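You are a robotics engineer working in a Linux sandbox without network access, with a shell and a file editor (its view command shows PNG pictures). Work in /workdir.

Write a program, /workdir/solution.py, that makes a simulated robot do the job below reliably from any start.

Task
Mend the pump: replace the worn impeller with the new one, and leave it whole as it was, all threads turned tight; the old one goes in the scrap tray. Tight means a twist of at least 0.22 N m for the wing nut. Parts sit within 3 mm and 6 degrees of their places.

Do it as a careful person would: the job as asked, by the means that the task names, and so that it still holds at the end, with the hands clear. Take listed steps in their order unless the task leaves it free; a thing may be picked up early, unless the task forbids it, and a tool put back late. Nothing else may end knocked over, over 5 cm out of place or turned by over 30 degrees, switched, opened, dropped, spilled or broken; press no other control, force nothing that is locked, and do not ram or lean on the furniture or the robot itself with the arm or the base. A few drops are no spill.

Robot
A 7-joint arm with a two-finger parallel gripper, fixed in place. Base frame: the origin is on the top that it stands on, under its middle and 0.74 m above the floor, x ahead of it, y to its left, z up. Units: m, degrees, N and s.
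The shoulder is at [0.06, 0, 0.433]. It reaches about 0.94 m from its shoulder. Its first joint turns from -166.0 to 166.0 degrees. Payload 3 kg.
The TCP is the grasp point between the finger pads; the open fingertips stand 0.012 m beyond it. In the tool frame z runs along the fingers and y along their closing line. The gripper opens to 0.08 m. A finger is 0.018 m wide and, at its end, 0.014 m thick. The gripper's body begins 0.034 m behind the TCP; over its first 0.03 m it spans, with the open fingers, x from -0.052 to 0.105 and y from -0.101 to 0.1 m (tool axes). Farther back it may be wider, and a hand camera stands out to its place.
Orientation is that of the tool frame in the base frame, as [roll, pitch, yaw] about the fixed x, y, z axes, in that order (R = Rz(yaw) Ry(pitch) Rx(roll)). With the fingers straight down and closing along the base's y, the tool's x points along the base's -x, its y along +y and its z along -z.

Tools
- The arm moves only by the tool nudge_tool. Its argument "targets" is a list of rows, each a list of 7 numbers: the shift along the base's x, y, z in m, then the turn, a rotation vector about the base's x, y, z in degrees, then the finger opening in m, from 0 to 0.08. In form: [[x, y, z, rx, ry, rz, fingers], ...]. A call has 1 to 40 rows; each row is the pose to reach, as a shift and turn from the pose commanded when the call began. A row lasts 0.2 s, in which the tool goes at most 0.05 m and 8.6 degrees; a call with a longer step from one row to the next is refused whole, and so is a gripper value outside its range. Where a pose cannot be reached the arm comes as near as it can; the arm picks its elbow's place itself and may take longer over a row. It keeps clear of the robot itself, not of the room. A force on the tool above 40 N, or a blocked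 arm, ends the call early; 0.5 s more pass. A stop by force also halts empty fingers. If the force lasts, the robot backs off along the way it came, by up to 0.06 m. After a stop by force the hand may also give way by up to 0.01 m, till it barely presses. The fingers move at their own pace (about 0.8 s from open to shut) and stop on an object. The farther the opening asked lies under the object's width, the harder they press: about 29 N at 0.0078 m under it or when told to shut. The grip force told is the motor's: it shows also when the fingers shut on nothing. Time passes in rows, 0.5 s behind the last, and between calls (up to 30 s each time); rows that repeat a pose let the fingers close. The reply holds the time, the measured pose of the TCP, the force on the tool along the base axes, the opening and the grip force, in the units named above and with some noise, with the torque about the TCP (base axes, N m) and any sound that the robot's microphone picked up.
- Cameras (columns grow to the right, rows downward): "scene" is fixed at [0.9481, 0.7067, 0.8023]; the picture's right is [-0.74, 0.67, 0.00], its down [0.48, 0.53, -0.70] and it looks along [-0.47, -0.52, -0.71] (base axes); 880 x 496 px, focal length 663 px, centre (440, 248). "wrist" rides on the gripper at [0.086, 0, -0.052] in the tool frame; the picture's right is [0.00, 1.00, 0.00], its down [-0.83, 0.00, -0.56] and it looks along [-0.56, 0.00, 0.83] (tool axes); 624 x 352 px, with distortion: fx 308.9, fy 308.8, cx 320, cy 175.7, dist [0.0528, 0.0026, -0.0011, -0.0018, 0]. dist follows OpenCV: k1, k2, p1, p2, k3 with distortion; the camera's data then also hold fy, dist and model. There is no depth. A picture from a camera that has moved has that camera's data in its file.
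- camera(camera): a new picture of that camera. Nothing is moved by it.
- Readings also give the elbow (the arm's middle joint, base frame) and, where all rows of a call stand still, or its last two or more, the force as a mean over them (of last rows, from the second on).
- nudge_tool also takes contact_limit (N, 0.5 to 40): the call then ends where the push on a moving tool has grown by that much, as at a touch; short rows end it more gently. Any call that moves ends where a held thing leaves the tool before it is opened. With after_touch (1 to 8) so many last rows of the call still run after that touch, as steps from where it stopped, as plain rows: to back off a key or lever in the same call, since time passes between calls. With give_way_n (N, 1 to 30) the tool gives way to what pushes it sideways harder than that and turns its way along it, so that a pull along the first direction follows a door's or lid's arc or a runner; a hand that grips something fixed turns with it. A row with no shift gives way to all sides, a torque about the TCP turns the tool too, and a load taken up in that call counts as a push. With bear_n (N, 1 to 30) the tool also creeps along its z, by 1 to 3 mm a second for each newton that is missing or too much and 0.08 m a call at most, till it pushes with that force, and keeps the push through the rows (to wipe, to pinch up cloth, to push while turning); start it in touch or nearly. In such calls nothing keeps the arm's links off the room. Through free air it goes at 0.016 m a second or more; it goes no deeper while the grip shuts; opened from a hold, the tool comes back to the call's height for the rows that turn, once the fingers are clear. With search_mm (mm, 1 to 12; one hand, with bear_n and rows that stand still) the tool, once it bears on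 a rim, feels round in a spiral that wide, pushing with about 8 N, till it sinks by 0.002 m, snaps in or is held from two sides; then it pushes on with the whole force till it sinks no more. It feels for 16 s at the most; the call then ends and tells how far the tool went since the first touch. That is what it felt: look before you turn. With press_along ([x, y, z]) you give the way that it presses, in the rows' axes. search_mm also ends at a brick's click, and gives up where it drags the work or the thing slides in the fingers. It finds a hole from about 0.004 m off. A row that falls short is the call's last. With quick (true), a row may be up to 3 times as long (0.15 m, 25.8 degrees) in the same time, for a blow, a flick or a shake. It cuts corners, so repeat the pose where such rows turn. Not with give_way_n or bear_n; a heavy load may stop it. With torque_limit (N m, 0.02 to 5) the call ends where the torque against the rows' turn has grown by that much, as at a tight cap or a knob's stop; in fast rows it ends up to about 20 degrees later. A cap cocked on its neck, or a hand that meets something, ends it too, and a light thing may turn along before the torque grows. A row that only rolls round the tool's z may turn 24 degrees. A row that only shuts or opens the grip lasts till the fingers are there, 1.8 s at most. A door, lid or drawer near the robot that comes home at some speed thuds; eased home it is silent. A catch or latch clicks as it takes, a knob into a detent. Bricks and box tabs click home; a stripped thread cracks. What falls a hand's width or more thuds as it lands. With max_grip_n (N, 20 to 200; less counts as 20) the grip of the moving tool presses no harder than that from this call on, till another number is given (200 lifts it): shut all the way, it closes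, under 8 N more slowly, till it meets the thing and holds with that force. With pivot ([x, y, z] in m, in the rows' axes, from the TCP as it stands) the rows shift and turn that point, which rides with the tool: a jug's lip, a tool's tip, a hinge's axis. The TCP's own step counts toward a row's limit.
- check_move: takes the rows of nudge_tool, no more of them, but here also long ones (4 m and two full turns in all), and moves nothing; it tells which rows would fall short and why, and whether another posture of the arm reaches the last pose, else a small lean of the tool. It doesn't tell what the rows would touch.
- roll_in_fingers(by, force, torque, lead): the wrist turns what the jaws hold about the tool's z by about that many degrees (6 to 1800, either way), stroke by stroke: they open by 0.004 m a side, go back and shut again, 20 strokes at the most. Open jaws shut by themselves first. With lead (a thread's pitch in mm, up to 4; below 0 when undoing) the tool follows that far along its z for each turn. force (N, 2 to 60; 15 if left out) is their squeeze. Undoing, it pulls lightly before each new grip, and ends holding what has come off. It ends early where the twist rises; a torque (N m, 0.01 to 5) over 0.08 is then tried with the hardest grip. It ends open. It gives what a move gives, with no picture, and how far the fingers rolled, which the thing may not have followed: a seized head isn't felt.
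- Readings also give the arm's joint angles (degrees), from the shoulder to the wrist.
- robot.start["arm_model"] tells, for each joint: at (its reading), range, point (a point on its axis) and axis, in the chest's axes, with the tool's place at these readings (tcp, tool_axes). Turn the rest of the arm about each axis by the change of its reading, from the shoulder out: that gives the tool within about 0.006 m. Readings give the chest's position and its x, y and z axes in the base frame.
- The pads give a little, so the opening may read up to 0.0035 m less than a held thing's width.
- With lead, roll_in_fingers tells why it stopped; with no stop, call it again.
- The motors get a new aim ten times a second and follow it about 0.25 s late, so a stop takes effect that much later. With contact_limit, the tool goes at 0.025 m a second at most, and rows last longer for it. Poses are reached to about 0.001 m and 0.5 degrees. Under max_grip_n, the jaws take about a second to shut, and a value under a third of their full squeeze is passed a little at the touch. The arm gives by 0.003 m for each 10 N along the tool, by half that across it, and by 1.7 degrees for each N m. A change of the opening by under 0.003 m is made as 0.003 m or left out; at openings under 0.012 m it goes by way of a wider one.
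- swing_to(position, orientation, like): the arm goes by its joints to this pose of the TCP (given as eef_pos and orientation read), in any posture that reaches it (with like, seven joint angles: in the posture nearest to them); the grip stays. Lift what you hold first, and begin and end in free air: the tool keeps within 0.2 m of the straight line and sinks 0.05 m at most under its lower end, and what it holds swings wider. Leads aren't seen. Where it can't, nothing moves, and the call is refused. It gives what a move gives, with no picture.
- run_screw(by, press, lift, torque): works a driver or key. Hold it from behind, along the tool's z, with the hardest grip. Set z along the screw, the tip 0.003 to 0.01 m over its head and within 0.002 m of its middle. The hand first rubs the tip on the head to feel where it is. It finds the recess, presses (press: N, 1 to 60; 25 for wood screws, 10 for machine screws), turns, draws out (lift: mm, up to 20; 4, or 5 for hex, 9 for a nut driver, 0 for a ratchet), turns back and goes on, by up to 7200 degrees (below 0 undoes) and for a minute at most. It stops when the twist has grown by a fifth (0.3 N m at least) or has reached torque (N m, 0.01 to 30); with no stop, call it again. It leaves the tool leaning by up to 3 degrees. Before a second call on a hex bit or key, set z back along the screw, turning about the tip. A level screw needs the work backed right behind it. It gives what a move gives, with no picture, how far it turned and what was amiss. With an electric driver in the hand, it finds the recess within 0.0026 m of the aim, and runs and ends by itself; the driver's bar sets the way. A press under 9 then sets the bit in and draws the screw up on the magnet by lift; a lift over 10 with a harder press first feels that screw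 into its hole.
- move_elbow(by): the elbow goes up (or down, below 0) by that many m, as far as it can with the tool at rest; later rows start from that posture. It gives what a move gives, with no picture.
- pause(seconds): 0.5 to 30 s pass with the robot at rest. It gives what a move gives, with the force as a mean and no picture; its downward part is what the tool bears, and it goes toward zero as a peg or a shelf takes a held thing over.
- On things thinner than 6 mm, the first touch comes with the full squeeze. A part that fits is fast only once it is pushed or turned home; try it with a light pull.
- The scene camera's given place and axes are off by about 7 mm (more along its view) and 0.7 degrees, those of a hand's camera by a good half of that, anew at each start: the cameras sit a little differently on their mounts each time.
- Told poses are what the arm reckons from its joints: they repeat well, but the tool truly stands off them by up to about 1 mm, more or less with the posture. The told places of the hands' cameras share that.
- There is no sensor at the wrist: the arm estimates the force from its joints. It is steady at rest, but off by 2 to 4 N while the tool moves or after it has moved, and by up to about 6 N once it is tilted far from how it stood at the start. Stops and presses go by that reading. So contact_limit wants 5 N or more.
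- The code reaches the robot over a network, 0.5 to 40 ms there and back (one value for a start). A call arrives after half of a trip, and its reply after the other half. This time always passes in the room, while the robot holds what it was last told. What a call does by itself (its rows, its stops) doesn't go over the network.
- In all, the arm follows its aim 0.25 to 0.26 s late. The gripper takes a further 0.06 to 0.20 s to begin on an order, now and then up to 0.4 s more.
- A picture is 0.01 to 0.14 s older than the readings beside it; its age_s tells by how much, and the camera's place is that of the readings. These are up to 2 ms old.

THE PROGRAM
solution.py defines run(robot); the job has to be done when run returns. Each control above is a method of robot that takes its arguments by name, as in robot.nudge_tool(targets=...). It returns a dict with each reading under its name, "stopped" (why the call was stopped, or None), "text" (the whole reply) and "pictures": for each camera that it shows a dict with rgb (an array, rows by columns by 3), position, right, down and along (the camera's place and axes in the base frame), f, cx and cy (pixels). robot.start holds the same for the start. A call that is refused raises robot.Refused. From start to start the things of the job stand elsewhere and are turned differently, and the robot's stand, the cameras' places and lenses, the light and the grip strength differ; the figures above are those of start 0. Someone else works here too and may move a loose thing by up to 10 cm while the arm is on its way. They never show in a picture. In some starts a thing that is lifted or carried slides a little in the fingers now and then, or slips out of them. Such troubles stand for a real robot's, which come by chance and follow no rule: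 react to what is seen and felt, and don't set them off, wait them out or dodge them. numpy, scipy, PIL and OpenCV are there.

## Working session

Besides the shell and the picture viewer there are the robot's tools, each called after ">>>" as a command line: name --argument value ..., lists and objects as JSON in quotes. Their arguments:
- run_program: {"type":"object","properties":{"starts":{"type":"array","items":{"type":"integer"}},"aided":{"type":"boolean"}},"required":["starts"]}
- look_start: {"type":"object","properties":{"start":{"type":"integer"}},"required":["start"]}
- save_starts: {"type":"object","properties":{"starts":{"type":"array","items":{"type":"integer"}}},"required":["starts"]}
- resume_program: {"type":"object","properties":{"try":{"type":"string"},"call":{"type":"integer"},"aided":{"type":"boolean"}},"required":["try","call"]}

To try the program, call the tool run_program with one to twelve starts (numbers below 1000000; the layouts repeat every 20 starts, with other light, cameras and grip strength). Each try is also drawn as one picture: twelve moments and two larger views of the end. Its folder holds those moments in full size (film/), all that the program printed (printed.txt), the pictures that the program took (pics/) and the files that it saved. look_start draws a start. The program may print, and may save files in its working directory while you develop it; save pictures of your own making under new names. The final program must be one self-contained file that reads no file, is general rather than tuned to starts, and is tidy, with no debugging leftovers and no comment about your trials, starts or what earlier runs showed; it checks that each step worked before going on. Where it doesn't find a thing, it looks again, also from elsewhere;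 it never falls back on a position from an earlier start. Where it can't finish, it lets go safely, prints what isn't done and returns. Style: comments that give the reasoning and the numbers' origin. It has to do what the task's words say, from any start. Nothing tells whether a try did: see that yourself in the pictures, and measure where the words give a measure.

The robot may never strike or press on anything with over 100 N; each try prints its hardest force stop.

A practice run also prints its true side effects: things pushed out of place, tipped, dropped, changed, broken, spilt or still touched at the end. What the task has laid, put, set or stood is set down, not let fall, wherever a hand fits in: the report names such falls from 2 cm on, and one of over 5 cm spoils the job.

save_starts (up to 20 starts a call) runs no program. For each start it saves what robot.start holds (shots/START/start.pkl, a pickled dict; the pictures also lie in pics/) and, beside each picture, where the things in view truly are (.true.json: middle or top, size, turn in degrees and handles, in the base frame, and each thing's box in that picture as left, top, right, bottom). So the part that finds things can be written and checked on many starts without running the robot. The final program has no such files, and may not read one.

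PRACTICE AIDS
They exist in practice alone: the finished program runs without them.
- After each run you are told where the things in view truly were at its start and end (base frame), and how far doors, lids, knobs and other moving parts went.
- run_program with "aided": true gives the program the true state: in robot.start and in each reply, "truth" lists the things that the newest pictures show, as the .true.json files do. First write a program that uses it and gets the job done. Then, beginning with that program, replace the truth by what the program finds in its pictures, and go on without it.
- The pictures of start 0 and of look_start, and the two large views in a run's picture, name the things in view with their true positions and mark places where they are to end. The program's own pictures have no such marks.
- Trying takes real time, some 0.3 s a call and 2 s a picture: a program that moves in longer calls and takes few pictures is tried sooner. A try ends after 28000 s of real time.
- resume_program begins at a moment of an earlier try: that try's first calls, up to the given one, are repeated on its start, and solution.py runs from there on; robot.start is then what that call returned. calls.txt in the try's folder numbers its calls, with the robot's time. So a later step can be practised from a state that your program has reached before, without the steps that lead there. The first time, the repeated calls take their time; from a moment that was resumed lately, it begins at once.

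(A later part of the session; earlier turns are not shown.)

>>> run_program --starts '[200,202,203,204,207,208,209,211,213,214,215,218]' --aided false

```text
start 200: the program ran to its end; ended at 1373 s after 897 calls; force stops 0; side effects: none; picture: runs/035_start200/film.png
truly, at the start (base frame, m): new impeller middle [0.493, 0.064, 0.01], turned -174.0 degrees; impeller cup middle [0.48, 0.17, 0.076], turned 180.0 degrees; clamp yoke middle [0.48, 0.156, 0.105], turned 180.0 degrees; wing nut middle [0.48, 0.114, 0.109], turned 180.0 degrees; wing nut middle [0.529, 0.198, 0.109], turned 180.0 degrees; wing nut middle [0.432, 0.198, 0.109], turned 180.0 degrees; pump scrap top [0.81, 0.15, 0.004], turned 180.0 degrees; pump leaflet middle [0.409, -0.127, 0.133], turned -167.0 degrees; wire spool middle [0.418, -0.377, 0.323], turned -125.0 degrees
truly, at the end (base frame, m): impeller cup middle [0.481, 0.17, 0.076], turned 180.0 degrees; clamp yoke middle [0.48, 0.156, 0.104], turned 180.0 degrees; wing nut middle [0.48, 0.114, 0.109], turned 143.0 degrees; wing nut middle [0.529, 0.198, 0.109], turned -62.0 degrees; wing nut middle [0.432, 0.198, 0.109], turned -25.0 degrees; worn impeller middle [0.812, 0.154, 0.014], turned 102.0 degrees; pump scrap top [0.811, 0.15, 0.004], turned 180.0 degrees; pump leaflet middle [0.409, -0.127, 0.133], turned -167.0 degrees; scrap tray middle [0.811, 0.15, 0.015], turned 180.0 degrees
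The pump is mended.

start 202: the program ran to its end; ended at 1366 s after 913 calls; force stops 0; side effects: none; picture: runs/035_start202/film.png
truly, at the start (base frame, m): new impeller middle [0.283, 0.202, 0.01], turned -150.0 degrees; impeller cup middle [0.48, 0.07, 0.076], turned 180.0 degrees; clamp yoke middle [0.48, 0.056, 0.105], turned 180.0 degrees; wing nut middle [0.48, 0.014, 0.109], turned 180.0 degrees; wing nut middle [0.529, 0.098, 0.109], turned 180.0 degrees; wing nut middle [0.432, 0.098, 0.109], turned 180.0 degrees; pump scrap top [0.81, 0.05, 0.004], turned 180.0 degrees; pump leaflet middle [0.485, -0.239, 0.133], turned 173.0 degrees
truly, at the end (base frame, m): impeller cup middle [0.48, 0.07, 0.076], turned -180.0 degrees; clamp yoke middle [0.48, 0.056, 0.104], turned 179.0 degrees; wing nut middle [0.48, 0.014, 0.109], turned -94.0 degrees; wing nut middle [0.529, 0.098, 0.109], turned -72.0 degrees; wing nut middle [0.432, 0.098, 0.109], turned -38.0 degrees; worn impeller middle [0.809, 0.053, 0.014], turned 154.0 degrees; pump scrap top [0.81, 0.05, 0.004], turned 180.0 degrees; pump leaflet middle [0.485, -0.239, 0.133], turned 173.0 degrees; scrap tray middle [0.81, 0.05, 0.015], turned 180.0 degrees
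The pump is mended.

start 203: the program ran to its end; ended at 1392 s after 920 calls; force stops 0; side effects: none; picture: runs/035_start203/film.png
truly, at the start (base frame, m): new impeller middle [0.484, -0.076, 0.01], turned -50.0 degrees; impeller cup middle [0.43, 0.12, 0.076], turned 180.0 degrees; clamp yoke middle [0.43, 0.106, 0.105], turned 180.0 degrees; wing nut middle [0.43, 0.064, 0.109], turned -180.0 degrees; wing nut middle [0.478, 0.148, 0.109], turned -180.0 degrees; wing nut middle [0.382, 0.148, 0.109], turned -180.0 degrees; pump scrap top [0.76, 0.1, 0.004], turned 180.0 degrees; pump leaflet middle [0.471, -0.241, 0.133], turned 178.0 degrees; penetrating oil can middle [0.57, -0.44, 0.381], turned 0.0 degrees; scrap tray middle [0.76, 0.1, 0.015], turned 180.0 degrees; lid middle [0.57, -0.44, 0.453], turned 0.0 degrees
truly, at the end (base frame, m): impeller cup middle [0.43, 0.12, 0.076], turned -180.0 degrees; clamp yoke middle [0.43, 0.106, 0.104], turned 180.0 degrees; wing nut middle [0.43, 0.064, 0.109], turned -87.0 degrees; wing nut middle [0.478, 0.148, 0.109], turned -30.0 degrees; wing nut middle [0.382, 0.148, 0.109], turned -75.0 degrees; worn impeller middle [0.762, 0.101, 0.014], turned 98.0 degrees; pump scrap top [0.761, 0.1, 0.004], turned -180.0 degrees; pump leaflet middle [0.471, -0.241, 0.133], turned 178.0 degrees; scrap tray middle [0.761, 0.1, 0.015], turned -180.0 degrees
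The pump is mended.

start 204: the program ran to its end; ended at 2425 s after 1488 calls; force stops 0; side effects: none; picture: runs/035_start204/film.png
truly, at the start (base frame, m): new impeller middle [0.319, 0.151, 0.01], turned 9.0 degrees; impeller cup middle [0.48, 0.12, 0.076], turned 180.0 degrees; clamp yoke middle [0.48, 0.106, 0.105], turned 180.0 degrees; wing nut middle [0.48, 0.064, 0.109], turned 180.0 degrees; wing nut middle [0.529, 0.148, 0.109], turned 180.0 degrees; wing nut middle [0.432, 0.148, 0.109], turned 180.0 degrees; pump scrap top [0.81, 0.1, 0.004], turned 180.0 degrees
truly, at the end (base frame, m): impeller cup middle [0.48, 0.12, 0.076], turned 180.0 degrees; clamp yoke middle [0.48, 0.105, 0.104], turned 179.0 degrees; wing nut middle [0.48, 0.064, 0.109], turned -39.0 degrees; wing nut middle [0.529, 0.148, 0.109], turned -29.0 degrees; wing nut middle [0.432, 0.148, 0.109], turned -33.0 degrees; worn impeller middle [0.811, 0.108, 0.025], turned -172.0 degrees; pump scrap top [0.811, 0.105, 0.004], turned -179.0 degrees; pump leaflet middle [0.403, -0.16, 0.133], turned -176.0 degrees; scrap tray middle [0.811, 0.105, 0.015], turned -179.0 degrees
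The pump is mended.

start 207: the program ran to its end; ended at 1354 s after 913 calls; force stops 0; side effects: none; picture: runs/035_start207/film.png
truly, at the start (base frame, m): new impeller middle [0.182, 0.474, 0.01], turned -173.0 degrees; impeller cup middle [0.29, 0.389, 0.076], turned -135.0 degrees; clamp yoke middle [0.3, 0.379, 0.105], turned -135.0 degrees; wing nut middle [0.329, 0.349, 0.109], turned -135.0 degrees; wing nut middle [0.304, 0.443, 0.109], turned -135.0 degrees; wing nut middle [0.236, 0.374, 0.109], turned -135.0 degrees; pump scrap top [0.537, 0.608, 0.004], turned -135.0 degrees; pump leaflet middle [0.517, 0.187, 0.133], turned -132.0 degrees
truly, at the end (base frame, m): impeller cup middle [0.289, 0.389, 0.076], turned -135.0 degrees; clamp yoke middle [0.299, 0.379, 0.104], turned -135.0 degrees; wing nut middle [0.329, 0.349, 0.109], turned -2.0 degrees; wing nut middle [0.304, 0.443, 0.109], turned -35.0 degrees; wing nut middle [0.236, 0.374, 0.109], turned -43.0 degrees; worn impeller middle [0.535, 0.61, 0.014], turned -158.0 degrees; pump scrap top [0.538, 0.609, 0.004], turned -135.0 degrees; pump leaflet middle [0.517, 0.187, 0.133], turned -132.0 degrees; scrap tray middle [0.538, 0.609, 0.015], turned -135.0 degrees
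The pump is mended.

start 208: the program ran to its end; ended at 1378 s after 898 calls; force stops 0; side effects: none; picture: runs/035_start208/film.png
truly, at the start (base frame, m): new impeller middle [0.267, 0.219, 0.01], turned 6.0 degrees; impeller cup middle [0.48, 0.17, 0.076], turned 180.0 degrees; clamp yoke middle [0.48, 0.156, 0.105], turned 180.0 degrees; wing nut middle [0.48, 0.114, 0.109], turned 180.0 degrees; wing nut middle [0.529, 0.198, 0.109], turned 180.0 degrees; wing nut middle [0.432, 0.198, 0.109], turned 180.0 degrees; pump scrap top [0.81, 0.15, 0.004], turned 180.0 degrees; pump leaflet middle [0.517, -0.121, 0.133], turned 165.0 degrees; wire spool middle [0.418, -0.377, 0.323], turned -125.0 degrees; wire spool middle [0.34, -0.377, 0.323], turned 139.0 degrees; wire spool middle [0.259, -0.377, 0.323], turned 117.0 degrees; wire spool middle [0.183, -0.377, 0.323], turned 158.0 degrees
truly, at the end (base frame, m): impeller cup middle [0.48, 0.17, 0.076], turned -180.0 degrees; clamp yoke middle [0.481, 0.156, 0.104], turned 180.0 degrees; wing nut middle [0.48, 0.114, 0.109], turned -84.0 degrees; wing nut middle [0.529, 0.198, 0.109], turned -21.0 degrees; wing nut middle [0.432, 0.198, 0.109], turned -66.0 degrees; worn impeller middle [0.814, 0.149, 0.014], turned 101.0 degrees; pump scrap top [0.811, 0.15, 0.004], turned 180.0 degrees; pump leaflet middle [0.517, -0.121, 0.133], turned 165.0 degrees; scrap tray middle [0.811, 0.15, 0.015], turned 180.0 degrees
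The pump is mended.

start 209: the program ran to its end; ended at 1356 s after 898 calls; force stops 0; side effects: none; picture: runs/035_start209/film.png
truly, at the start (base frame, m): new impeller middle [0.348, 0.394, 0.01], turned 94.0 degrees; impeller cup middle [0.219, 0.46, 0.076], turned -135.0 degrees; clamp yoke middle [0.229, 0.45, 0.105], turned -135.0 degrees; wing nut middle [0.259, 0.42, 0.109], turned -135.0 degrees; wing nut middle [0.234, 0.514, 0.109], turned -135.0 degrees; wing nut middle [0.165, 0.445, 0.109], turned -135.0 degrees; pump scrap top [0.467, 0.679, 0.004], turned -135.0 degrees
truly, at the end (base frame, m): impeller cup middle [0.219, 0.46, 0.076], turned -135.0 degrees; clamp yoke middle [0.229, 0.451, 0.104], turned -135.0 degrees; wing nut middle [0.259, 0.42, 0.109], turned 14.0 degrees; wing nut middle [0.234, 0.514, 0.109], turned -26.0 degrees; wing nut middle [0.165, 0.445, 0.109], turned 17.0 degrees; worn impeller middle [0.455, 0.667, 0.014], turned 149.0 degrees; pump scrap top [0.467, 0.679, 0.004], turned -135.0 degrees; pump leaflet middle [0.432, 0.222, 0.133], turned -129.0 degrees; scrap tray middle [0.467, 0.679, 0.015], turned -135.0 degrees
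The pump is mended.

start 211: the program ran to its end; ended at 1418 s after 920 calls; force stops 0; side effects: none; picture: runs/035_start211/film.png
truly, at the start (base frame, m): new impeller middle [0.194, 0.269, 0.01], turned -35.0 degrees; impeller cup middle [0.48, 0.17, 0.076], turned 180.0 degrees; clamp yoke middle [0.48, 0.156, 0.105], turned 180.0 degrees; wing nut middle [0.48, 0.114, 0.109], turned -180.0 degrees; wing nut middle [0.528, 0.198, 0.109], turned -180.0 degrees; wing nut middle [0.432, 0.198, 0.109], turned -180.0 degrees; pump scrap top [0.81, 0.15, 0.004], turned 180.0 degrees
truly, at the end (base frame, m): impeller cup middle [0.48, 0.17, 0.076], turned 180.0 degrees; clamp yoke middle [0.481, 0.156, 0.104], turned 180.0 degrees; wing nut middle [0.48, 0.114, 0.109], turned -39.0 degrees; wing nut middle [0.528, 0.198, 0.109], turned -21.0 degrees; wing nut middle [0.432, 0.198, 0.109], turned -72.0 degrees; worn impeller middle [0.81, 0.149, 0.014], turned 101.0 degrees; pump scrap top [0.81, 0.15, 0.004], turned -180.0 degrees; pump leaflet middle [0.538, -0.073, 0.133], turned 177.0 degrees; scrap tray middle [0.81, 0.15, 0.015], turned -180.0 degrees
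The pump is mended.

start 213: the program ran to its end; ended at 1644 s after 1044 calls; force stops 0; side effects: none; picture: runs/035_start213/film.png
truly, at the start (base frame, m): new impeller middle [0.348, 0.201, 0.01], turned 165.0 degrees; impeller cup middle [0.48, 0.07, 0.076], turned 180.0 degrees; clamp yoke middle [0.48, 0.056, 0.105], turned 180.0 degrees; wing nut middle [0.48, 0.014, 0.109], turned 180.0 degrees; wing nut middle [0.529, 0.098, 0.109], turned 180.0 degrees; wing nut middle [0.432, 0.098, 0.109], turned 180.0 degrees; pump scrap top [0.81, 0.05, 0.004], turned 180.0 degrees
truly, at the end (base frame, m): impeller cup middle [0.48, 0.07, 0.076], turned -180.0 degrees; clamp yoke middle [0.48, 0.055, 0.104], turned 179.0 degrees; wing nut middle [0.48, 0.014, 0.109], turned -59.0 degrees; wing nut middle [0.529, 0.098, 0.109], turned -40.0 degrees; wing nut middle [0.432, 0.098, 0.109], turned -49.0 degrees; worn impeller middle [0.81, 0.052, 0.014], turned 154.0 degrees; pump scrap top [0.81, 0.05, 0.004], turned 180.0 degrees; pump leaflet middle [0.416, -0.232, 0.133], turned 163.0 degrees; scrap tray middle [0.81, 0.05, 0.015], turned 180.0 degrees
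The pump is mended.

start 214: the program ran to its end; ended at 1338 s after 890 calls; force stops 1, the hardest at 40 N; side effects: none; picture: runs/035_start214/film.png
truly, at the start (base frame, m): new impeller middle [0.658, 0.019, 0.01], turned 36.0 degrees; impeller cup middle [0.48, 0.12, 0.076], turned 180.0 degrees; clamp yoke middle [0.48, 0.106, 0.105], turned 180.0 degrees; wing nut middle [0.48, 0.064, 0.109], turned 180.0 degrees; wing nut middle [0.529, 0.148, 0.109], turned 180.0 degrees; wing nut middle [0.432, 0.148, 0.109], turned 180.0 degrees; pump scrap top [0.81, 0.1, 0.004], turned 180.0 degrees; pump leaflet middle [0.528, -0.251, 0.133], turned -178.0 degrees; wire spool middle [0.418, -0.427, 0.323], turned -125.0 degrees; wire spool middle [0.34, -0.427, 0.323], turned 139.0 degrees; penetrating oil can middle [0.62, -0.44, 0.381], turned 0.0 degrees; wire spool middle [0.259, -0.427, 0.323], turned 117.0 degrees; lid middle [0.62, -0.44, 0.453], turned 0.0 degrees; wire spool middle [0.183, -0.427, 0.323], turned 158.0 degrees
truly, at the end (base frame, m): impeller cup middle [0.48, 0.12, 0.076], turned 177.0 degrees; clamp yoke middle [0.481, 0.106, 0.104], turned -180.0 degrees; wing nut middle [0.48, 0.064, 0.109], turned -38.0 degrees; wing nut middle [0.529, 0.148, 0.109], turned -9.0 degrees; wing nut middle [0.432, 0.148, 0.109], turned 153.0 degrees; worn impeller middle [0.81, 0.102, 0.014], turned 97.0 degrees; pump scrap top [0.811, 0.1, 0.004], turned 180.0 degrees; pump leaflet middle [0.528, -0.251, 0.133], turned -178.0 degrees; scrap tray middle [0.811, 0.1, 0.015], turned 180.0 degrees
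The pump is mended.

start 215: the program ran to its end; ended at 1652 s after 1030 calls; force stops 0; side effects: none; picture: runs/035_start215/film.png
truly, at the start (base frame, m): new impeller middle [0.064, -0.23, 0.01], turned 173.0 degrees; impeller cup middle [0.07, -0.48, 0.076], turned 90.0 degrees; clamp yoke middle [0.056, -0.48, 0.105], turned 90.0 degrees; wing nut middle [0.014, -0.48, 0.109], turned 90.0 degrees; wing nut middle [0.098, -0.528, 0.109], turned 90.0 degrees; wing nut middle [0.098, -0.431, 0.109], turned 90.0 degrees; pump scrap top [0.05, -0.81, 0.004], turned 90.0 degrees; pump leaflet middle [-0.174, -0.433, 0.133], turned 94.0 degrees
truly, at the end (base frame, m): impeller cup middle [0.07, -0.48, 0.076], turned 90.0 degrees; clamp yoke middle [0.077, -0.468, 0.104], turned -30.0 degrees; wing nut middle [0.014, -0.48, 0.109], turned 165.0 degrees; wing nut middle [0.098, -0.528, 0.109], turned -128.0 degrees; wing nut middle [0.098, -0.431, 0.109], turned -144.0 degrees; worn impeller middle [0.054, -0.792, 0.014], turned -120.0 degrees; pump scrap top [0.05, -0.811, 0.004], turned 90.0 degrees; pump leaflet middle [-0.174, -0.433, 0.133], turned 94.0 degrees; scrap tray middle [0.05, -0.811, 0.015], turned 90.0 degrees
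The pump is mended.

start 218: the program ran to its end; ended at 1348 s after 885 calls; force stops 0; side effects: none; picture: runs/035_start218/film.png
truly, at the start (base frame, m): new impeller middle [0.235, 0.107, 0.01], turned 137.0 degrees; impeller cup middle [0.43, 0.17, 0.076], turned 180.0 degrees; clamp yoke middle [0.43, 0.156, 0.105], turned 180.0 degrees; wing nut middle [0.43, 0.114, 0.109], turned 180.0 degrees; wing nut middle [0.479, 0.198, 0.109], turned 180.0 degrees; wing nut middle [0.382, 0.198, 0.109], turned 180.0 degrees; pump scrap top [0.76, 0.15, 0.004], turned 180.0 degrees
truly, at the end (base frame, m): impeller cup middle [0.431, 0.17, 0.076], turned -180.0 degrees; clamp yoke middle [0.431, 0.156, 0.104], turned 180.0 degrees; wing nut middle [0.43, 0.114, 0.109], turned -83.0 degrees; wing nut middle [0.479, 0.198, 0.109], turned -6.0 degrees; wing nut middle [0.382, 0.198, 0.109], turned -56.0 degrees; worn impeller middle [0.764, 0.15, 0.014], turned 102.0 degrees; pump scrap top [0.761, 0.15, 0.004], turned 180.0 degrees; pump leaflet middle [0.558, -0.14, 0.133], turned 161.0 degrees; scrap tray middle [0.761, 0.15, 0.015], turned 180.0 degrees
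The pump is mended.
```

```bash
cd /workdir && cat dev/p[1-9]_*.py | cmp - solution.py && echo same && cp solution.py dev/solution_035.py; for s in 204 213 215 214; do echo "== $s"; ls runs/035_start$s | tr '\n' ' '; ls runs/035_start$s/pics | grep -c png; grep -v nudge_tool runs/035_start$s/calls.txt | grep -v move_elbow | awk '{printf "%s ", $1}'; echo; done; head -5 runs/035_start204/calls.txt; ls runs/035_start204/pics | head; ls runs/035_start204/film
```

```text
same
== 204
calls.txt film film.png pics printed.txt solution.py 176
3 6 9 12 15 18 21 24 27 30 31 35 38 140 241 343 359 375 385 389 404 406 409 411 414 416 425 436 440 448 458 462 493 497 509 519 523 549 553 557 560 582 585 601 604 608 611 743 746 755 757 760 762 766 768 781 783 786 788 791 793 803 814 816 819 821 824 826 840 842 845 847 850 852 861 872 874 877 879 882 884 897 899 902 904 907 909 922 924 927 929 932 934 937 939 942 944 947 949 953 955 958 960 963 965 968 970 973 975 978 980 983 985 988 990 1000 1011 1013 1016 1018 1021 1023 1027 1031 1040 1042 1045 1047 1050 1052 1061 1072 1074 1077 1079 1082 1084 1096 1098 1101 1103 1106 1108 1113 1116 1126 1128 1131 1133 1136 1138 1147 1158 1160 1163 1165 1168 1170 1181 1183 1186 1188 1191 1193 1207 1209 1212 1214 1217 1219 1223 1226 1360 1363 
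== 213
calls.txt film film.png pics printed.txt solution.py 65
3 6 9 12 15 18 21 24 27 30 31 35 38 134 235 337 353 369 379 383 395 406 411 419 429 432 457 461 466 469 492 496 520 523 535 537 540 542 545 547 559 561 564 566 569 571 580 591 593 596 598 601 603 607 610 631 634 638 641 770 774 914 917 
== 215
calls.txt film film.png pics printed.txt solution.py 67
3 6 9 12 15 18 21 24 27 30 31 35 38 149 251 352 371 373 376 378 381 383 392 403 405 408 410 413 415 419 422 432 434 437 439 442 444 448 451 458 474 484 488 500 511 515 523 533 537 546 550 573 577 581 584 607 610 627 630 634 638 760 763 900 904 
== 214
calls.txt film film.png pics printed.txt solution.py 42
4 7 10 13 16 19 22 25 28 31 32 36 39 134 236 337 353 369 379 383 395 406 411 415 440 444 449 452 475 478 495 498 503 507 621 626 755 759 763 766 
1 3.3 s nudge_tool
2 4.3 s nudge_tool
3 4.3 s camera
4 6.0 s nudge_tool
5 6.9 s nudge_tool
000_scene.json
000_scene.png
000_wrist.json
000_wrist.png
003_wrist.json
003_wrist.png
007_wrist.json
007_wrist.png
010_wrist.json
010_wrist.png
00_0s.png
01_72s.png
02_120s.png
03_241s.png
04_374s.png
05_638s.png
06_791s.png
07_1081s.png
08_1337s.png
09_1828s.png
10_2134s.png
11_2425s.png
```

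View /workdir/runs/035_start204/film.png

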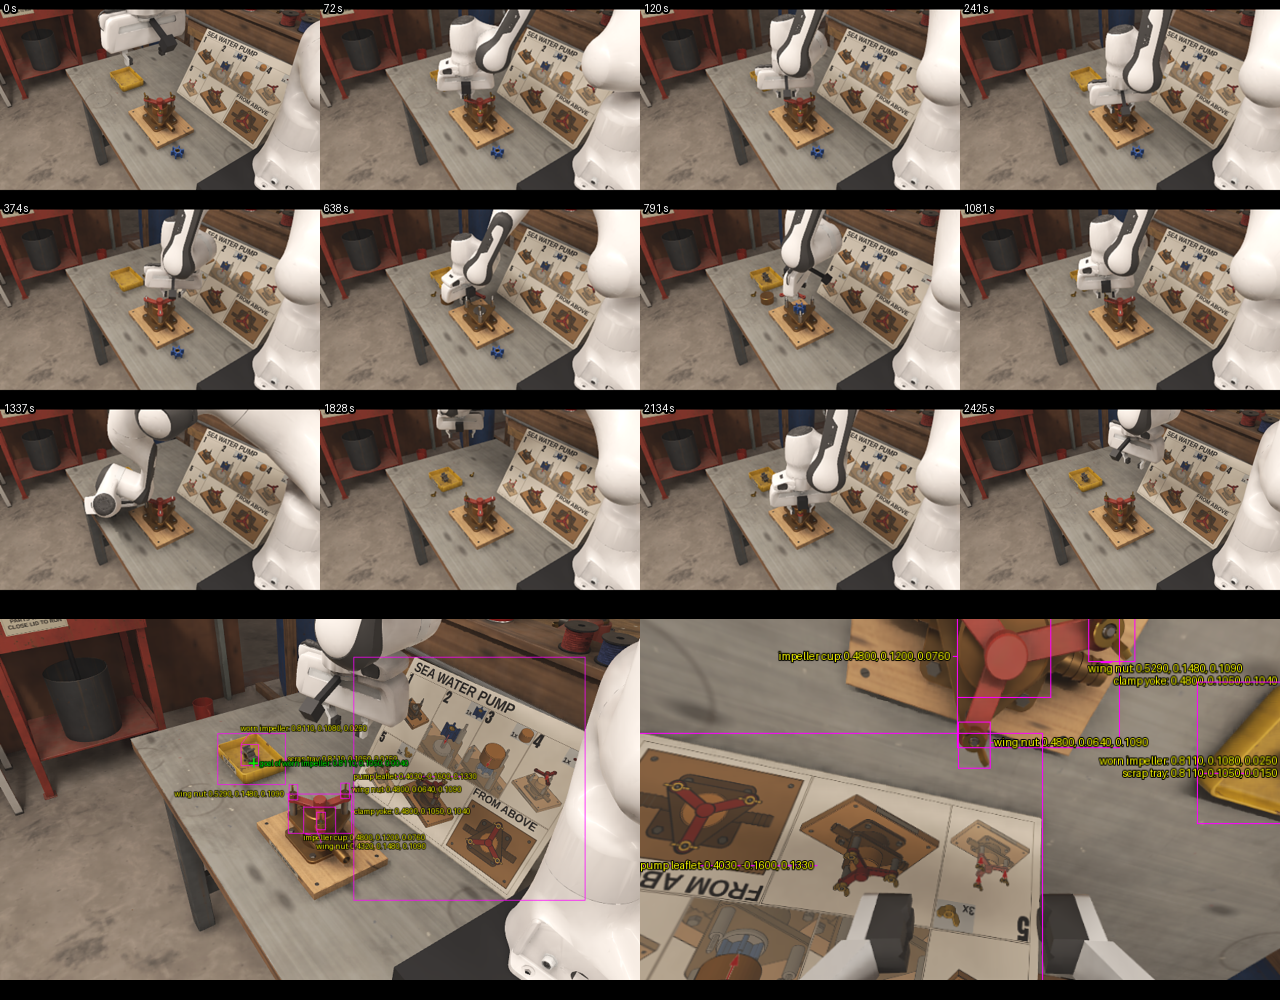

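```bash
cd /workdir && cmp solution.py dev/solution_035.py && ls dev/p[1-9]_*.py && wc -l dev/p[1-9]_*.py && cat dev/build.sh && grep -n "def \|^class " solution.py
```

```text
dev/p1_motion.py
dev/p2_room.py
dev/p3_sight.py
dev/p4_parts.py
dev/p5_bench.py
dev/p6_hands.py
dev/p7_job.py
  348 dev/p1_motion.py
   65 dev/p2_room.py
  367 dev/p3_sight.py
   95 dev/p4_parts.py
  325 dev/p5_bench.py
  270 dev/p6_hands.py
  397 dev/p7_job.py
 1867 total
#!/bin/sh
cd /workdir && cat dev/p[1-9]_*.py $1 dev/hooks.py > solution.py && python -c "import ast;ast.parse(open('solution.py').read())" && python -m pyflakes solution.py 2>/dev/null | head; wc -l solution.py
21:class Trouble(Exception):
25:class Lost(Trouble):
29:class FellShort(Trouble):
33:def wrap(angle, period=360.0):
37:def heading(angle):
41:def angle_of(v):
45:def spin(angle):
49:def at_height(p, z):
53:def flat_distance(p, q):
57:def best_first(hits):
62:class Pose:
65:    def __init__(self, p, R=np.eye(3)):
68:    def __call__(self, points):
71:    def __matmul__(self, other):
74:    def inverse(self):
77:    def moved(self, shift=(0, 0, 0), turn=(0, 0, 0)):
82:    def yaw(self):
86:    def tilt(self):
100:def hand(p, yaw, lean=0.0):
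108:def view(target, distance, yaw, lean=0.0):
114:def hand_yaw(pose):
118:def hand_lean(pose):
122:def bearing(p):
126:def wrist_turn(pose):
131:def wrist_is_free(pose):
136:class Kinematics:
139:    def __init__(self, start):
146:    def forward(self, joints):
155:    def upright(self, pose):
170:    def reaches(self, pose):
176:class Arm:
179:    def __init__(self, robot):
189:    def pose(self):
193:    def p(self):
197:    def yaw(self):
201:    def width(self):
205:    def twist(self):
208:    def send(self, rows, **options):
225:    def shift(self, by=(0, 0, 0), turn=0.0, step=0.02, turn_step=8.0, rest=0, **options):
233:    def roll(self, turn, pitch=0.0, step=23.0, **options):
240:    def jaws(self, opening):
246:    def miss(self, goal):
251:    def follow(self, path, rest=1, **options):
264:    def line(self, goal, step=0.03, **options):
270:    def at_height(self, z):
273:    def rise(self, z):
277:    def arc(self, goal, z):
293:    def unflip(self):
303:    def travel(self, goal, z):
321:    def feel_to(self, goal, step=0.002):
331:    def lower(self, z):
336:    def press(self, force):
345:    def ease_in(self, force):
353:def block_points(x, y, z, gap=0.012):
374:def finger_points(opening):
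381:def box(pose, x, y, z):
385:    def distance(points):
391:def column(foot, radius, top):
393:    def distance(points):
400:def clearance(points, obstacles):
408:def room(pose, opening, obstacles, shut=None):
418:class Picture:
421:    def __init__(self, data, mount=None, white=None):
439:    def grey_of(ratios):
448:    def grain(self):
454:    def project(self, points, camera=None):
465:    def rays(self, pixels):
469:    def on_level(self, pixel, z):
473:    def shows(self, pixels, margin=2):
477:def sample(image, pixels):
482:def squares(middle, reach, cell):
489:def drum(radius, bottom, top, x=0.0, sides=24):
494:def plate(corners, thickness):
499:def star(count, *pieces):
503:class Shape:
509:    def __init__(self, pieces, period, hue, tilts=(0,), shiny=False):
514:    def middle(self, pose):
517:    def resting(self, place, yaw, tilt):
522:    def colour(self, picture):
525:    def likeness(self, picture):
530:    def hulls(self, picture, pose):
537:    def outline(self, picture, pose):
559:    def edges(self, picture, pose, reach):
574:    def slide(self, picture, pose, reach):
599:    def coloured(self, picture, place, cell):
605:    def yaws(self, tilt=0):
610:    def search(self, picture, near, reach, z=0.0):
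625:    def fit(self, pictures, pose, play=(0.02, 0.02, 0, 0, 0, 30)):
631:        def posed(x):
640:    def turned(self, pictures, pose):
642:        def contrast(picture, pose):
651:    def agreement(self, pictures, pose, shifts=np.zeros((1, 3))):
666:    def scan(self, pictures, place, cell, tilt):
675:    def settle(self, pictures, pose):
677:        def posed(x):   # in m at the middle and at the rim
686:    def askew(self, pictures, near):
706:class GreyShape(Shape):
709:    def __init__(self, like):
714:    def colour(self, picture):
717:    def outline(self, picture, pose):
721:    def cloud(self, pictures, points):
732:    def laid_into(self, pictures, cloud):
734:        def filled(pose, shifts=np.zeros((1, 3))):
753:def misses(picture, pose, edges, camera=None):
759:def calibrate(pictures, shape, pose):
765:    def unpack(x):
769:    def errors(x):
805:class Part:
811:    def __init__(self, name, shape, width=None, opening=None, grip_z=None, yaws=(), push=8):
820:    def grip(self, yaw, lean=0.0):
824:    def has_vanes(self):
828:    def may_wedge(self):
832:    def level_holds(self):
851:    def turn_over(self):
854:    def arms(self):
858:    def solids(self):
868:def wing_nut(name):
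873:def impeller(name, shape, opening):
885:def stereo_points(first, second):
905:def leaning_face(points):
928:class Bench:
931:    def __init__(self, arm):
940:    def picture(self):
943:    def scene(self):
948:    def obstacles(self, without=None):
951:    def fixtures(self):
967:    def go(self, goal, low=TRAVEL_Z):
975:    def look_from_above(self, place, turn=0.0):
986:    def pump_in(self, picture, near, reach):
997:    def find_pump(self, scene):
1009:    def survey(self):
1042:    def on_bench(self, p):
1048:    def hidden(p, picture, things):
1053:    def sighted(self, part, picture, near, reach):
1058:        def candidates():
1077:    def recheck(self, picture):
1083:    def locate(self, part, near, pictures=()):
1100:    def views(self, place):
1114:    def levels(self, part, place):
1121:    def fallen_in(self, pictures, points, part, near, others):
1148:    def find_fallen(self, part, near, others):
1170:    def taken(self, part):
1174:    def free_spots(self, part, waiting=()):
1208:def standing(grip, held, floor=0.0):
1213:class Hands:
1216:    def __init__(self, arm, bench):
1221:    def close_on(self, part, exact=True):
1232:    def holds_true(self, part):
1235:    def let_go(self, part):
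1241:    def untried(self, pose):
1244:    def true_grip(self, part, obstacles):
1247:        def rating(gap, grip):
1255:    def any_grip(self, part, obstacles):
1276:    def approach(self, pose, low):
1285:    def viewpoints(self, grip, obstacles):
1293:    def watch(self, part, poses):
1311:    def take(self, part):
1349:    def righting_lean(part, grip):
1363:    def righting_grips(self, part, obstacles):
1377:    def grab(self, part):
1399:    def feel_top(self, part):
1412:    def set_down(self, part, grip, slack=0.0):
1422:    def gap_round(self, part, grip):
1427:    def parking(self, part, waiting, lean, tried=()):
1452:    def park(self, part, waiting=(), lean=None):
1483:class Job:
1484:    def __init__(self, robot):
1494:    def steps(self):
1495:        def each(words, action, parts):
1503:    def look_round(self):
1515:    def inspect(self, place):
1524:    def despite_slips(self, action, part):
1534:    def find_again(self, part):
1559:    def reach_for(self, part, grip):
1571:    def draw_off(self, part):
1582:    def grips_on_pump(self, part):
1587:    def lift_off(self, part):
1597:    def pick_up(self, part):
1615:    def large_ones_on_pump(self, but):
1618:    def take_off(self, part):
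1622:    def scrap(self, worn):
1636:    def in_tray(self, part):
1639:    def look_into_tray(self, grip):
1646:    def put_in_tray(self, part):
1658:    def grip_in_tray(self, part):
1675:    def stroke_start(self, p, wings, way):
1680:    def regrip(self, nut, way, z):
1694:    def lifts(self):
1702:    def unscrew(self, nut, tight):
1717:    def start_thread(self, nut):
1741:    def tighten(self, nut, most):
1752:    def run_down(self, nut, turned):
1770:    def do_up(self, nut):
1785:    def insert(self, part):
1810:    def seated(self, part):
1824:    def fit(self, part):
1838:    def stand_back(self):
1853:def run(robot):
```

```bash
cd /workdir && cat dev/p7_job.py
```

```text
# ---------------------------------------------------------------- the job

PITCH = 0.001             # of the studs' thread
THREAD = 6 * 360.0        # degrees from its start to the seat
WINGS = 22.5              # the hub's flats lie this far from the wings
STROKE = (-45.0, 135.0)   # the half turn in the middle of the wrist's range
LONG_STROKE_END = -90.0   # as far as it may go on in doing up
TIGHT = 0.55              # N m: the 0.22 that is asked, and three times the reading's scatter


class Job:
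    def __init__(self, robot):
        self.arm = Arm(robot)
        self.bench = Bench(self.arm)
        self.hands = Hands(self.arm, self.bench)
        self.nuts = [wing_nut(f"{place} wing nut") for place in ("first", "second", "third")]
        self.yoke = Part("yoke", YOKE, 0.0231, 0.044, 0.021, range(0, 360, 30))            # held by its knob
        self.cup = Part("cup", CUP, 0.0578, 0.075, 0.028, range(30, 360, 60), push=15)     # between the posts
        self.worn, self.new = impeller("worn impeller", WORN_IMPELLER, 0.054), impeller("new impeller", IMPELLER, 0.06)
        self.parts = (*self.nuts, self.yoke, self.cup, self.worn, self.new)

    def steps(self):
        def each(words, action, parts):
            return [(words.format(part.name), partial(self.despite_slips, action, part)) for part in parts]
        return ([("find the pump, the tray and the new impeller", self.look_round)]
                + each("take off the {}", self.take_off, [*self.nuts, self.yoke, self.cup])
                + each("put the {} in the scrap tray", self.scrap, [self.worn])
                + each("fit the {}", self.fit, [self.new, self.cup, self.yoke])
                + each("tighten the {}", self.do_up, self.nuts))

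    def look_round(self):
        bench = self.bench
        above, close = bench.survey()
        for part, seat, angle in ((self.cup, CUP_SEAT, 0), (self.yoke, YOKE_SEAT, STUD_ANGLES[0])):
            part.pose = part.seat = bench.pump @ Pose(UP * seat, spin(angle))
        for nut, angle in zip(self.nuts, STUD_ANGLES):
            nut.pose = nut.seat = NUT.turned(close, bench.pump @ Pose(STUD_CIRCLE * heading(angle) + UP * NUT_SEAT))
        pictures = [above[0], above[3], close[3], close[0], bench.scene()]
        for part in (bench.tray, self.new):
            bench.locate(part, bench.pump.p, pictures)
            bench.locate(part, part.pose.p)   # again from over it: a glimpse or the far camera may be 0.01 off

    def inspect(self, place):
        """Two close pictures of a place on the pump."""
        pictures = []
        self.arm.jaws(0.08)
        for turn, lean in ((0, 15), (80, 0)):
            self.bench.go(view(place, 0.17, bearing(place) + turn, lean))
            pictures.append(self.bench.picture())
        return pictures

    def despite_slips(self, action, part):
        """Do a step. If the part is lost on the way, find it and go on from where it lies."""
        while True:
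            try:
                return action(part)
            except Lost:
                if self.arm.carrying:   # it is some other thing that is missing
                    raise
                self.find_again(part)

    def find_again(self, part):
        arm, bench = self.arm, self.bench
        last, part.in_hand = arm.pose @ part.in_hand if part.in_hand else part.pose, None
        part.searches += 1
        if part.searches > 20:   # to stand it up after a fall takes two to four
            raise Trouble(f"the {part.name} has fallen and can't be taken up")
        if part in bench.lying:
            bench.lying.remove(part)
        elif part.shape in (NUT, CUP) and flat_distance(last.p, part.seat.p) < 0.06:
            # It may have dropped back on its stud or seat, where it is felt better than seen.
            part.pose = Pose(part.seat.p + UP * PITCH * THREAD / 360 * (part.shape is NUT), spin(last.yaw))
            if self.reach_for(part, self.grips_on_pump(part)[0]):
                self.hands.let_go(part)
                return
        bench.find_fallen(part, last.p, [other for other in (*self.parts, bench.tray) if other.pose and other is not part])
        if part is self.cup and part.pose.tilt < TOPPLE and self.hands.feel_top(part) < -0.008:   # its mouth is up
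            part.turn_over()
        if part.has_vanes and part.pose.tilt > 90:   # its two ends are alike
            part.turn_over()
        if part is not self.worn and part.pose.tilt < 8 and part.pose.p[2] < 0.003:
            part.pose = Pose(at_height(part.pose.p, 0), spin(part.pose.yaw))
            bench.lying.append(part)

    # -- taking apart

    def reach_for(self, part, grip):
        """Take hold of a part that sits on the pump. False, with the hand drawn back, if it isn't felt there."""
        arm = self.arm
        arm.jaws(part.opening)
        self.bench.go(grip.moved(UP * 0.035))
        if arm.feel_to(grip) and self.hands.close_on(part):
            return True
        part.in_hand = None
        arm.jaws(part.opening)
        arm.rise(grip.p[2] + 0.035)
        return False

    def draw_off(self, part):
        """Draw the held part straight off its seat. Where it binds, it is rocked a little about its axis."""
        arm = self.arm
        clear = arm.aim.p[2] + 0.035
        arm.carrying = True
        for rock in (2, -4, 4, -2, 0):
            if not arm.line(arm.at_height(clear), 0.002, contact_limit=30):
                return
            arm.roll(rock)
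        raise Trouble(f"the {part.name} does not come off")

    def grips_on_pump(self, part):
        if part.shape is NUT:
            return [part.grip(bearing(part.pose.p) + self.stroke_start(part.pose.p, part.pose.yaw, 1))] * 2
        return sorted((part.grip(part.pose.yaw + yaw) for yaw in part.yaws), key=lambda q: abs(wrist_turn(q) - 45))[:3]

    def lift_off(self, part):
        if not any(self.reach_for(part, grip) for grip in self.grips_on_pump(part)):
            raise Lost(f"the fingers do not get hold of the {part.name}")
        if part.shape is NUT:
            self.unscrew(part, part.pose is part.seat)
        else:
            self.draw_off(part)
        if part is self.yoke:
            self.bench.clamped = False

    def pick_up(self, part):
        """Get the part into the fingers from wherever it is. One that has fallen is first stood up on the bench."""
        hands = self.hands
        hands.failed = []
        while True:
            if part in self.bench.lying:
                return hands.take(part)
            if flat_distance(part.pose.p, part.seat.p) < 0.008 and part.pose.tilt < 25:
                return self.lift_off(part)
            if part is self.worn and len(hands.failed) > 2 and self.in_tray(part):
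                return None   # it has slipped into a corner of the tray, and more tries would only push that about
            lean = hands.grab(part)
            if lean is not None:
                if part is self.worn:
                    return None
                hands.park(part, self.large_ones_on_pump(part), lean)
            self.find_again(part)

    def large_ones_on_pump(self, but):
        return [part for part in (self.yoke, self.cup) if part is not but and part not in self.bench.lying]

    def take_off(self, part):
        self.pick_up(part)
        self.hands.park(part, self.large_ones_on_pump(part))

    def scrap(self, worn):
        bench = self.bench
        if worn.pose is None:
            # The new one goes on the shaft's flats as the worn one comes off them.
            seat = bench.pump @ Pose(UP * IMPELLER_SEAT)
            worn.pose = worn.seat = self.new.seat = IMPELLER.turned(self.inspect(seat.p), seat)
        self.pick_up(worn)
        if worn.in_hand:
            self.put_in_tray(worn)
            if worn.shape.slide(self.look_into_tray(self.arm.aim), worn.pose, 0.02)[0] < 0.4:   # it matches by about 0.75
                self.find_again(worn)
        if not self.in_tray(worn):
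            raise Lost("the worn impeller is not in the tray")

    def in_tray(self, part):
        return np.all(np.abs(self.bench.tray.pose.inverse()(part.shape.middle(part.pose))) < (0.068, 0.048, 0.034))

    def look_into_tray(self, grip):
        """A picture from over this hand pose, and if the arm allows a little short of it, to see the whole tray."""
        over = Pose(at_height(grip.p, 0.19), grip.R)
        short = over.moved(-0.035 * heading(hand_yaw(grip)))
        self.bench.go(short if self.arm.kinematics.reaches(short) else over)
        return self.bench.picture()

    def put_in_tray(self, part):
        bench = self.bench
        for attempt in range(5):
            before = bench.tray.pose
            grip = self.grip_in_tray(part)
            bench.locate(bench.tray, before.p, [self.look_into_tray(grip)])
            if flat_distance(before.p, bench.tray.pose.p) < 0.008:
                bench.go(Pose(at_height(grip.p, 0.19), grip.R))
                if self.hands.set_down(part, grip, 0.005 * attempt):
                    return
        raise Trouble(f"the {part.name} could not be set down in the tray")

    def grip_in_tray(self, part):
        """The hand pose that stands the held part in the tray, as upright as the arm's reach allows."""
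        held = part.in_hand(part.shape.corners)
        tray, obstacles = self.bench.tray.pose, self.bench.obstacles()
        places = sorted(((x, y) for x in (0, -0.02, 0.02, -0.035, 0.035) for y in (0, -0.015, 0.015)), key=np.linalg.norm)
        for lean in (0, 8, 16, 24, 32):
            for x, y in places:
                p = tray([x, y, 0])
                # Leaning with the camera inward, the fingers point away from the arm and reach further.
                for turn in (180, 150, 200) if lean else (0, 45, -45, 90, 180):
                    grip = standing(hand(p, bearing(p) + turn, lean), held, TRAY_FLOOR)
                    if room(grip, part.opening, obstacles) > 0.006 and self.arm.kinematics.reaches(grip):
                        return grip
        raise Trouble("the scrap tray is out of reach")

    # -- the wing nuts

    def stroke_start(self, p, wings, way):
        """The wrist's turn for the longest stroke this way (1 undoes). The hand takes the flats that lie ahead
        of the wings, so that if the hub slips the wings soon bear on the fingers."""
        return STROKE[way < 0] + way * ((way * (wings - bearing(p) - STROKE[way < 0]) + WINGS + 10) % 180 - 10)

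    def regrip(self, nut, way, z):
        """Let go of the nut on its stud, turn back, and take it again with the TCP at this height."""
        arm = self.arm
        wings = (arm.pose @ nut.in_hand).yaw
        grip = hand(at_height(nut.seat.p, z), bearing(nut.seat.p) + self.stroke_start(nut.seat.p, wings, way))
        for lift in (0.004, 0.024):   # the fingertips pass over the yoke, or if that fails over the wings too
            arm.jaws(nut.opening)
            arm.line(arm.at_height(z + lift), rest=0)
            stopped = arm.roll(wrist_turn(grip) - wrist_turn(arm.aim)) or arm.line(grip, 0.005)
            nut.pose = Pose(grip.p - UP * nut.grip_z, spin(arm.yaw - way * WINGS))
            if not stopped and self.hands.close_on(nut):
                return
        raise Trouble(f"the {nut.name} is not between the fingers")

    def lifts(self):
        """Whether the held nut follows a light pull: 0.003 m is 10 N if it doesn't."""
        z = self.arm.p[2]
        self.arm.shift(UP * 0.003, rest=1)
        follows = self.arm.p[2] - z > 0.0017
        self.arm.shift(-UP * 0.003, rest=1)
        return follows

    def unscrew(self, nut, tight):
        """Turn the held nut, half a turn a stroke, till it comes off. One that merely lies on the thread's start
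        jams if it is turned back, so each stroke that may be the last is preceded by a pull."""
        arm = self.arm
        for stroke in range(30):
            may_be_off = not tight or stroke > 9
            if may_be_off and self.lifts():
                return self.draw_off(nut)
            if arm.roll(STROKE[1] - wrist_turn(arm.pose), PITCH, **({"torque_limit": 0.6} if may_be_off else {})):
                arm.roll(-10, PITCH)
            if may_be_off and self.lifts():
                return self.draw_off(nut)
            self.regrip(nut, 1, min(arm.aim.p[2], nut.seat.p[2] + nut.grip_z + PITCH * THREAD / 360))
        raise Trouble(f"the {nut.name} does not come off")

    def start_thread(self, nut):
        """Put the held nut on its stud and turn it till the thread holds it. Returns the degrees turned, or 0."""
        arm = self.arm
        on_thread = nut.seat.p[2] + nut.grip_z + PITCH * THREAD / 360   # the stud's plain tip stands 0.005 higher
        over = hand(at_height(nut.seat.p, on_thread + 0.016), bearing(nut.seat.p) + STROKE[1])
        self.bench.go(over)
        for search in (False, True, True):
            if not self.hands.holds_true(nut) or not arm.lower(on_thread - 0.003):
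                break
            if search or arm.p[2] > on_thread + 0.002:
                arm.shift(rest=2, bear_n=6, search_mm=3)
            arm.shift(UP * (arm.p[2] - 0.0015 - arm.aim.p[2]))
            start = wrist_turn(arm.pose)
            arm.roll(LONG_STROKE_END - start, PITCH, step=15, torque_limit=0.45)
            arm.shift(UP * (arm.p[2] - arm.aim.p[2]))
            if not self.lifts():
                arm.carrying = False
                return start - wrist_turn(arm.pose)
            arm.rise(over.p[2])
            arm.roll(wrist_turn(over) - wrist_turn(arm.pose))
            arm.line(over)
        arm.rise(over.p[2])
        return 0.0

    def tighten(self, nut, most):
        """Turn on by `most` degrees in small steps, till the nut is tight. On its seat the hub first slips in the
        fingers; then the wings bear, at 0.2 N m a degree, and prise the jaws a little apart."""
        arm = self.arm
        end = wrist_turn(arm.aim) - most
        while wrist_turn(arm.aim) > end:
            arm.roll(-1.0 if arm.twist > 0.3 else -2.5, PITCH)
            if arm.twist > TIGHT * (1.0 if arm.width > nut.width + 0.0005 else 1.4):
                return True
        return False

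    def run_down(self, nut, turned):
        """Turn the started nut to its seat and tight. Returns all the degrees that it took."""
        arm = self.arm
        for _ in range(30):
            self.regrip(nut, -1, nut.seat.p[2] + nut.grip_z + 0.0012)
            start = wrist_turn(arm.pose)
            # A stop by torque comes a quarter of a second late; so the last tenth of a turn is felt for.
            free = min(start - STROKE[0], THREAD - 36 - turned)
            stopped = free > 0 and arm.roll(-free, PITCH, step=23 if turned < 0.7 * THREAD else 12, torque_limit=0.45)
            most = 20 if stopped else wrist_turn(arm.pose) - LONG_STROKE_END
            tight = (stopped or free < start - STROKE[0]) and self.tighten(nut, most)
            turned += start - wrist_turn(arm.pose)
            if tight:
                return turned
            if turned > 1.5 * THREAD:
                break
        raise Trouble(f"the {nut.name} does not get tight")

    def do_up(self, nut):
        for _ in range(4):
            self.pick_up(nut)
            turned = self.start_thread(nut)
            if turned:
                if self.run_down(nut, turned) > 0.8 * THREAD:
                    self.hands.let_go(nut)
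                    return
                self.regrip(nut, 1, nut.seat.p[2] + nut.grip_z + 0.003)   # tight too early: it sits askew
                self.unscrew(nut, False)
            self.hands.park(nut)
        raise Trouble(f"the {nut.name} does not run down its stud")

    # -- putting together

    def insert(self, part):
        """Lower the held part on to its seat. True if it went down."""
        arm = self.arm
        turns = sorted(range(0, 360, part.shape.period or 60), key=lambda turn: abs(wrap(turn)))
        grips = [part.seat.moved(turn=UP * turn) @ part.in_hand.inverse() for turn in turns]
        grips = [hand(q.p, hand_yaw(q)) for q in grips]
        grip = next(q for q in grips if wrist_is_free(q))
        over = grip.moved(UP * 0.036)
        self.bench.go(over)
        # Caught on the studs or the shaft, it stands 0.018 too high or more. Less may be from sliding in the fingers.
        for turn in (0, 3, -3, 7, -7, 0):
            arm.lower(grip.p[2] - 0.003)
            if arm.p[2] > grip.p[2] + 0.002:
                arm.press(part.push)
            for _ in range(2):
                if arm.p[2] > grip.p[2] + 0.003:
                    arm.ease_in(min(part.push, 18))
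                    arm.lower(grip.p[2] - 0.003)
            if arm.p[2] < grip.p[2] + 0.011:
                arm.press(part.push)
                return True
            arm.rise(over.p[2])
            arm.line(over.moved(turn=UP * turn))
        return False

    def seated(self, part):
        """Whether the part that was let go sits in its place. If not, its pose tells where it is."""
        arm, seat = self.arm, part.seat
        if part is self.cup:   # its colour is too like the pump's, so the fingertips feel for its top
            part.pose = seat
            part.pose = seat.moved(UP * self.hands.feel_top(part))
        else:
            pose, share = part.shape.fit(self.inspect(seat.p), seat, (0.003, 0.003, 0.005, 3, 3, 5))
            if share < 0.5:
                return False
            part.pose = pose
        off = Rot.from_matrix(part.pose.R @ seat.R.T).magnitude()
        return np.linalg.norm(part.pose.p - seat.p) < 0.0025 and np.degrees(off) < 5

    def fit(self, part):
        for _ in range(6):
            self.pick_up(part)
            if self.insert(part):
                self.hands.let_go(part)
                if self.seated(part):
                    self.bench.clamped = part is self.yoke
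                    return
                self.lift_off(part)
            self.hands.park(part)
        raise Trouble(f"the {part.name} does not go on to its seat")

    # -- the end

    def stand_back(self):
        """Set down what is still carried, let go of what is fast, and take the hand away."""
        arm = self.arm
        for part in self.parts:
            if part.in_hand and not arm.carrying:
                self.hands.let_go(part)
            elif part.in_hand:
                try:
                    self.hands.park(part)
                except Trouble:
                    if arm.carrying:
                        self.put_in_tray(part)
        arm.rise(0.25)


def run(robot):
    job = Job(robot)
    steps = job.steps()
    setbacks = (Trouble, robot.Refused, ValueError, cv2.error)   # the last two: a picture that yields no fit
    try:
        while steps:
            steps[0][1]()
            steps.pop(0)
        print("The pump is mended.")
    except setbacks as trouble:
        print(f"Stopped: {trouble}. Not done: {'; '.join(name for name, _ in steps)}.")
    try:
        job.stand_back()
    except setbacks as trouble:
        print(f"The hand could not be taken clear: {trouble}.")
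```

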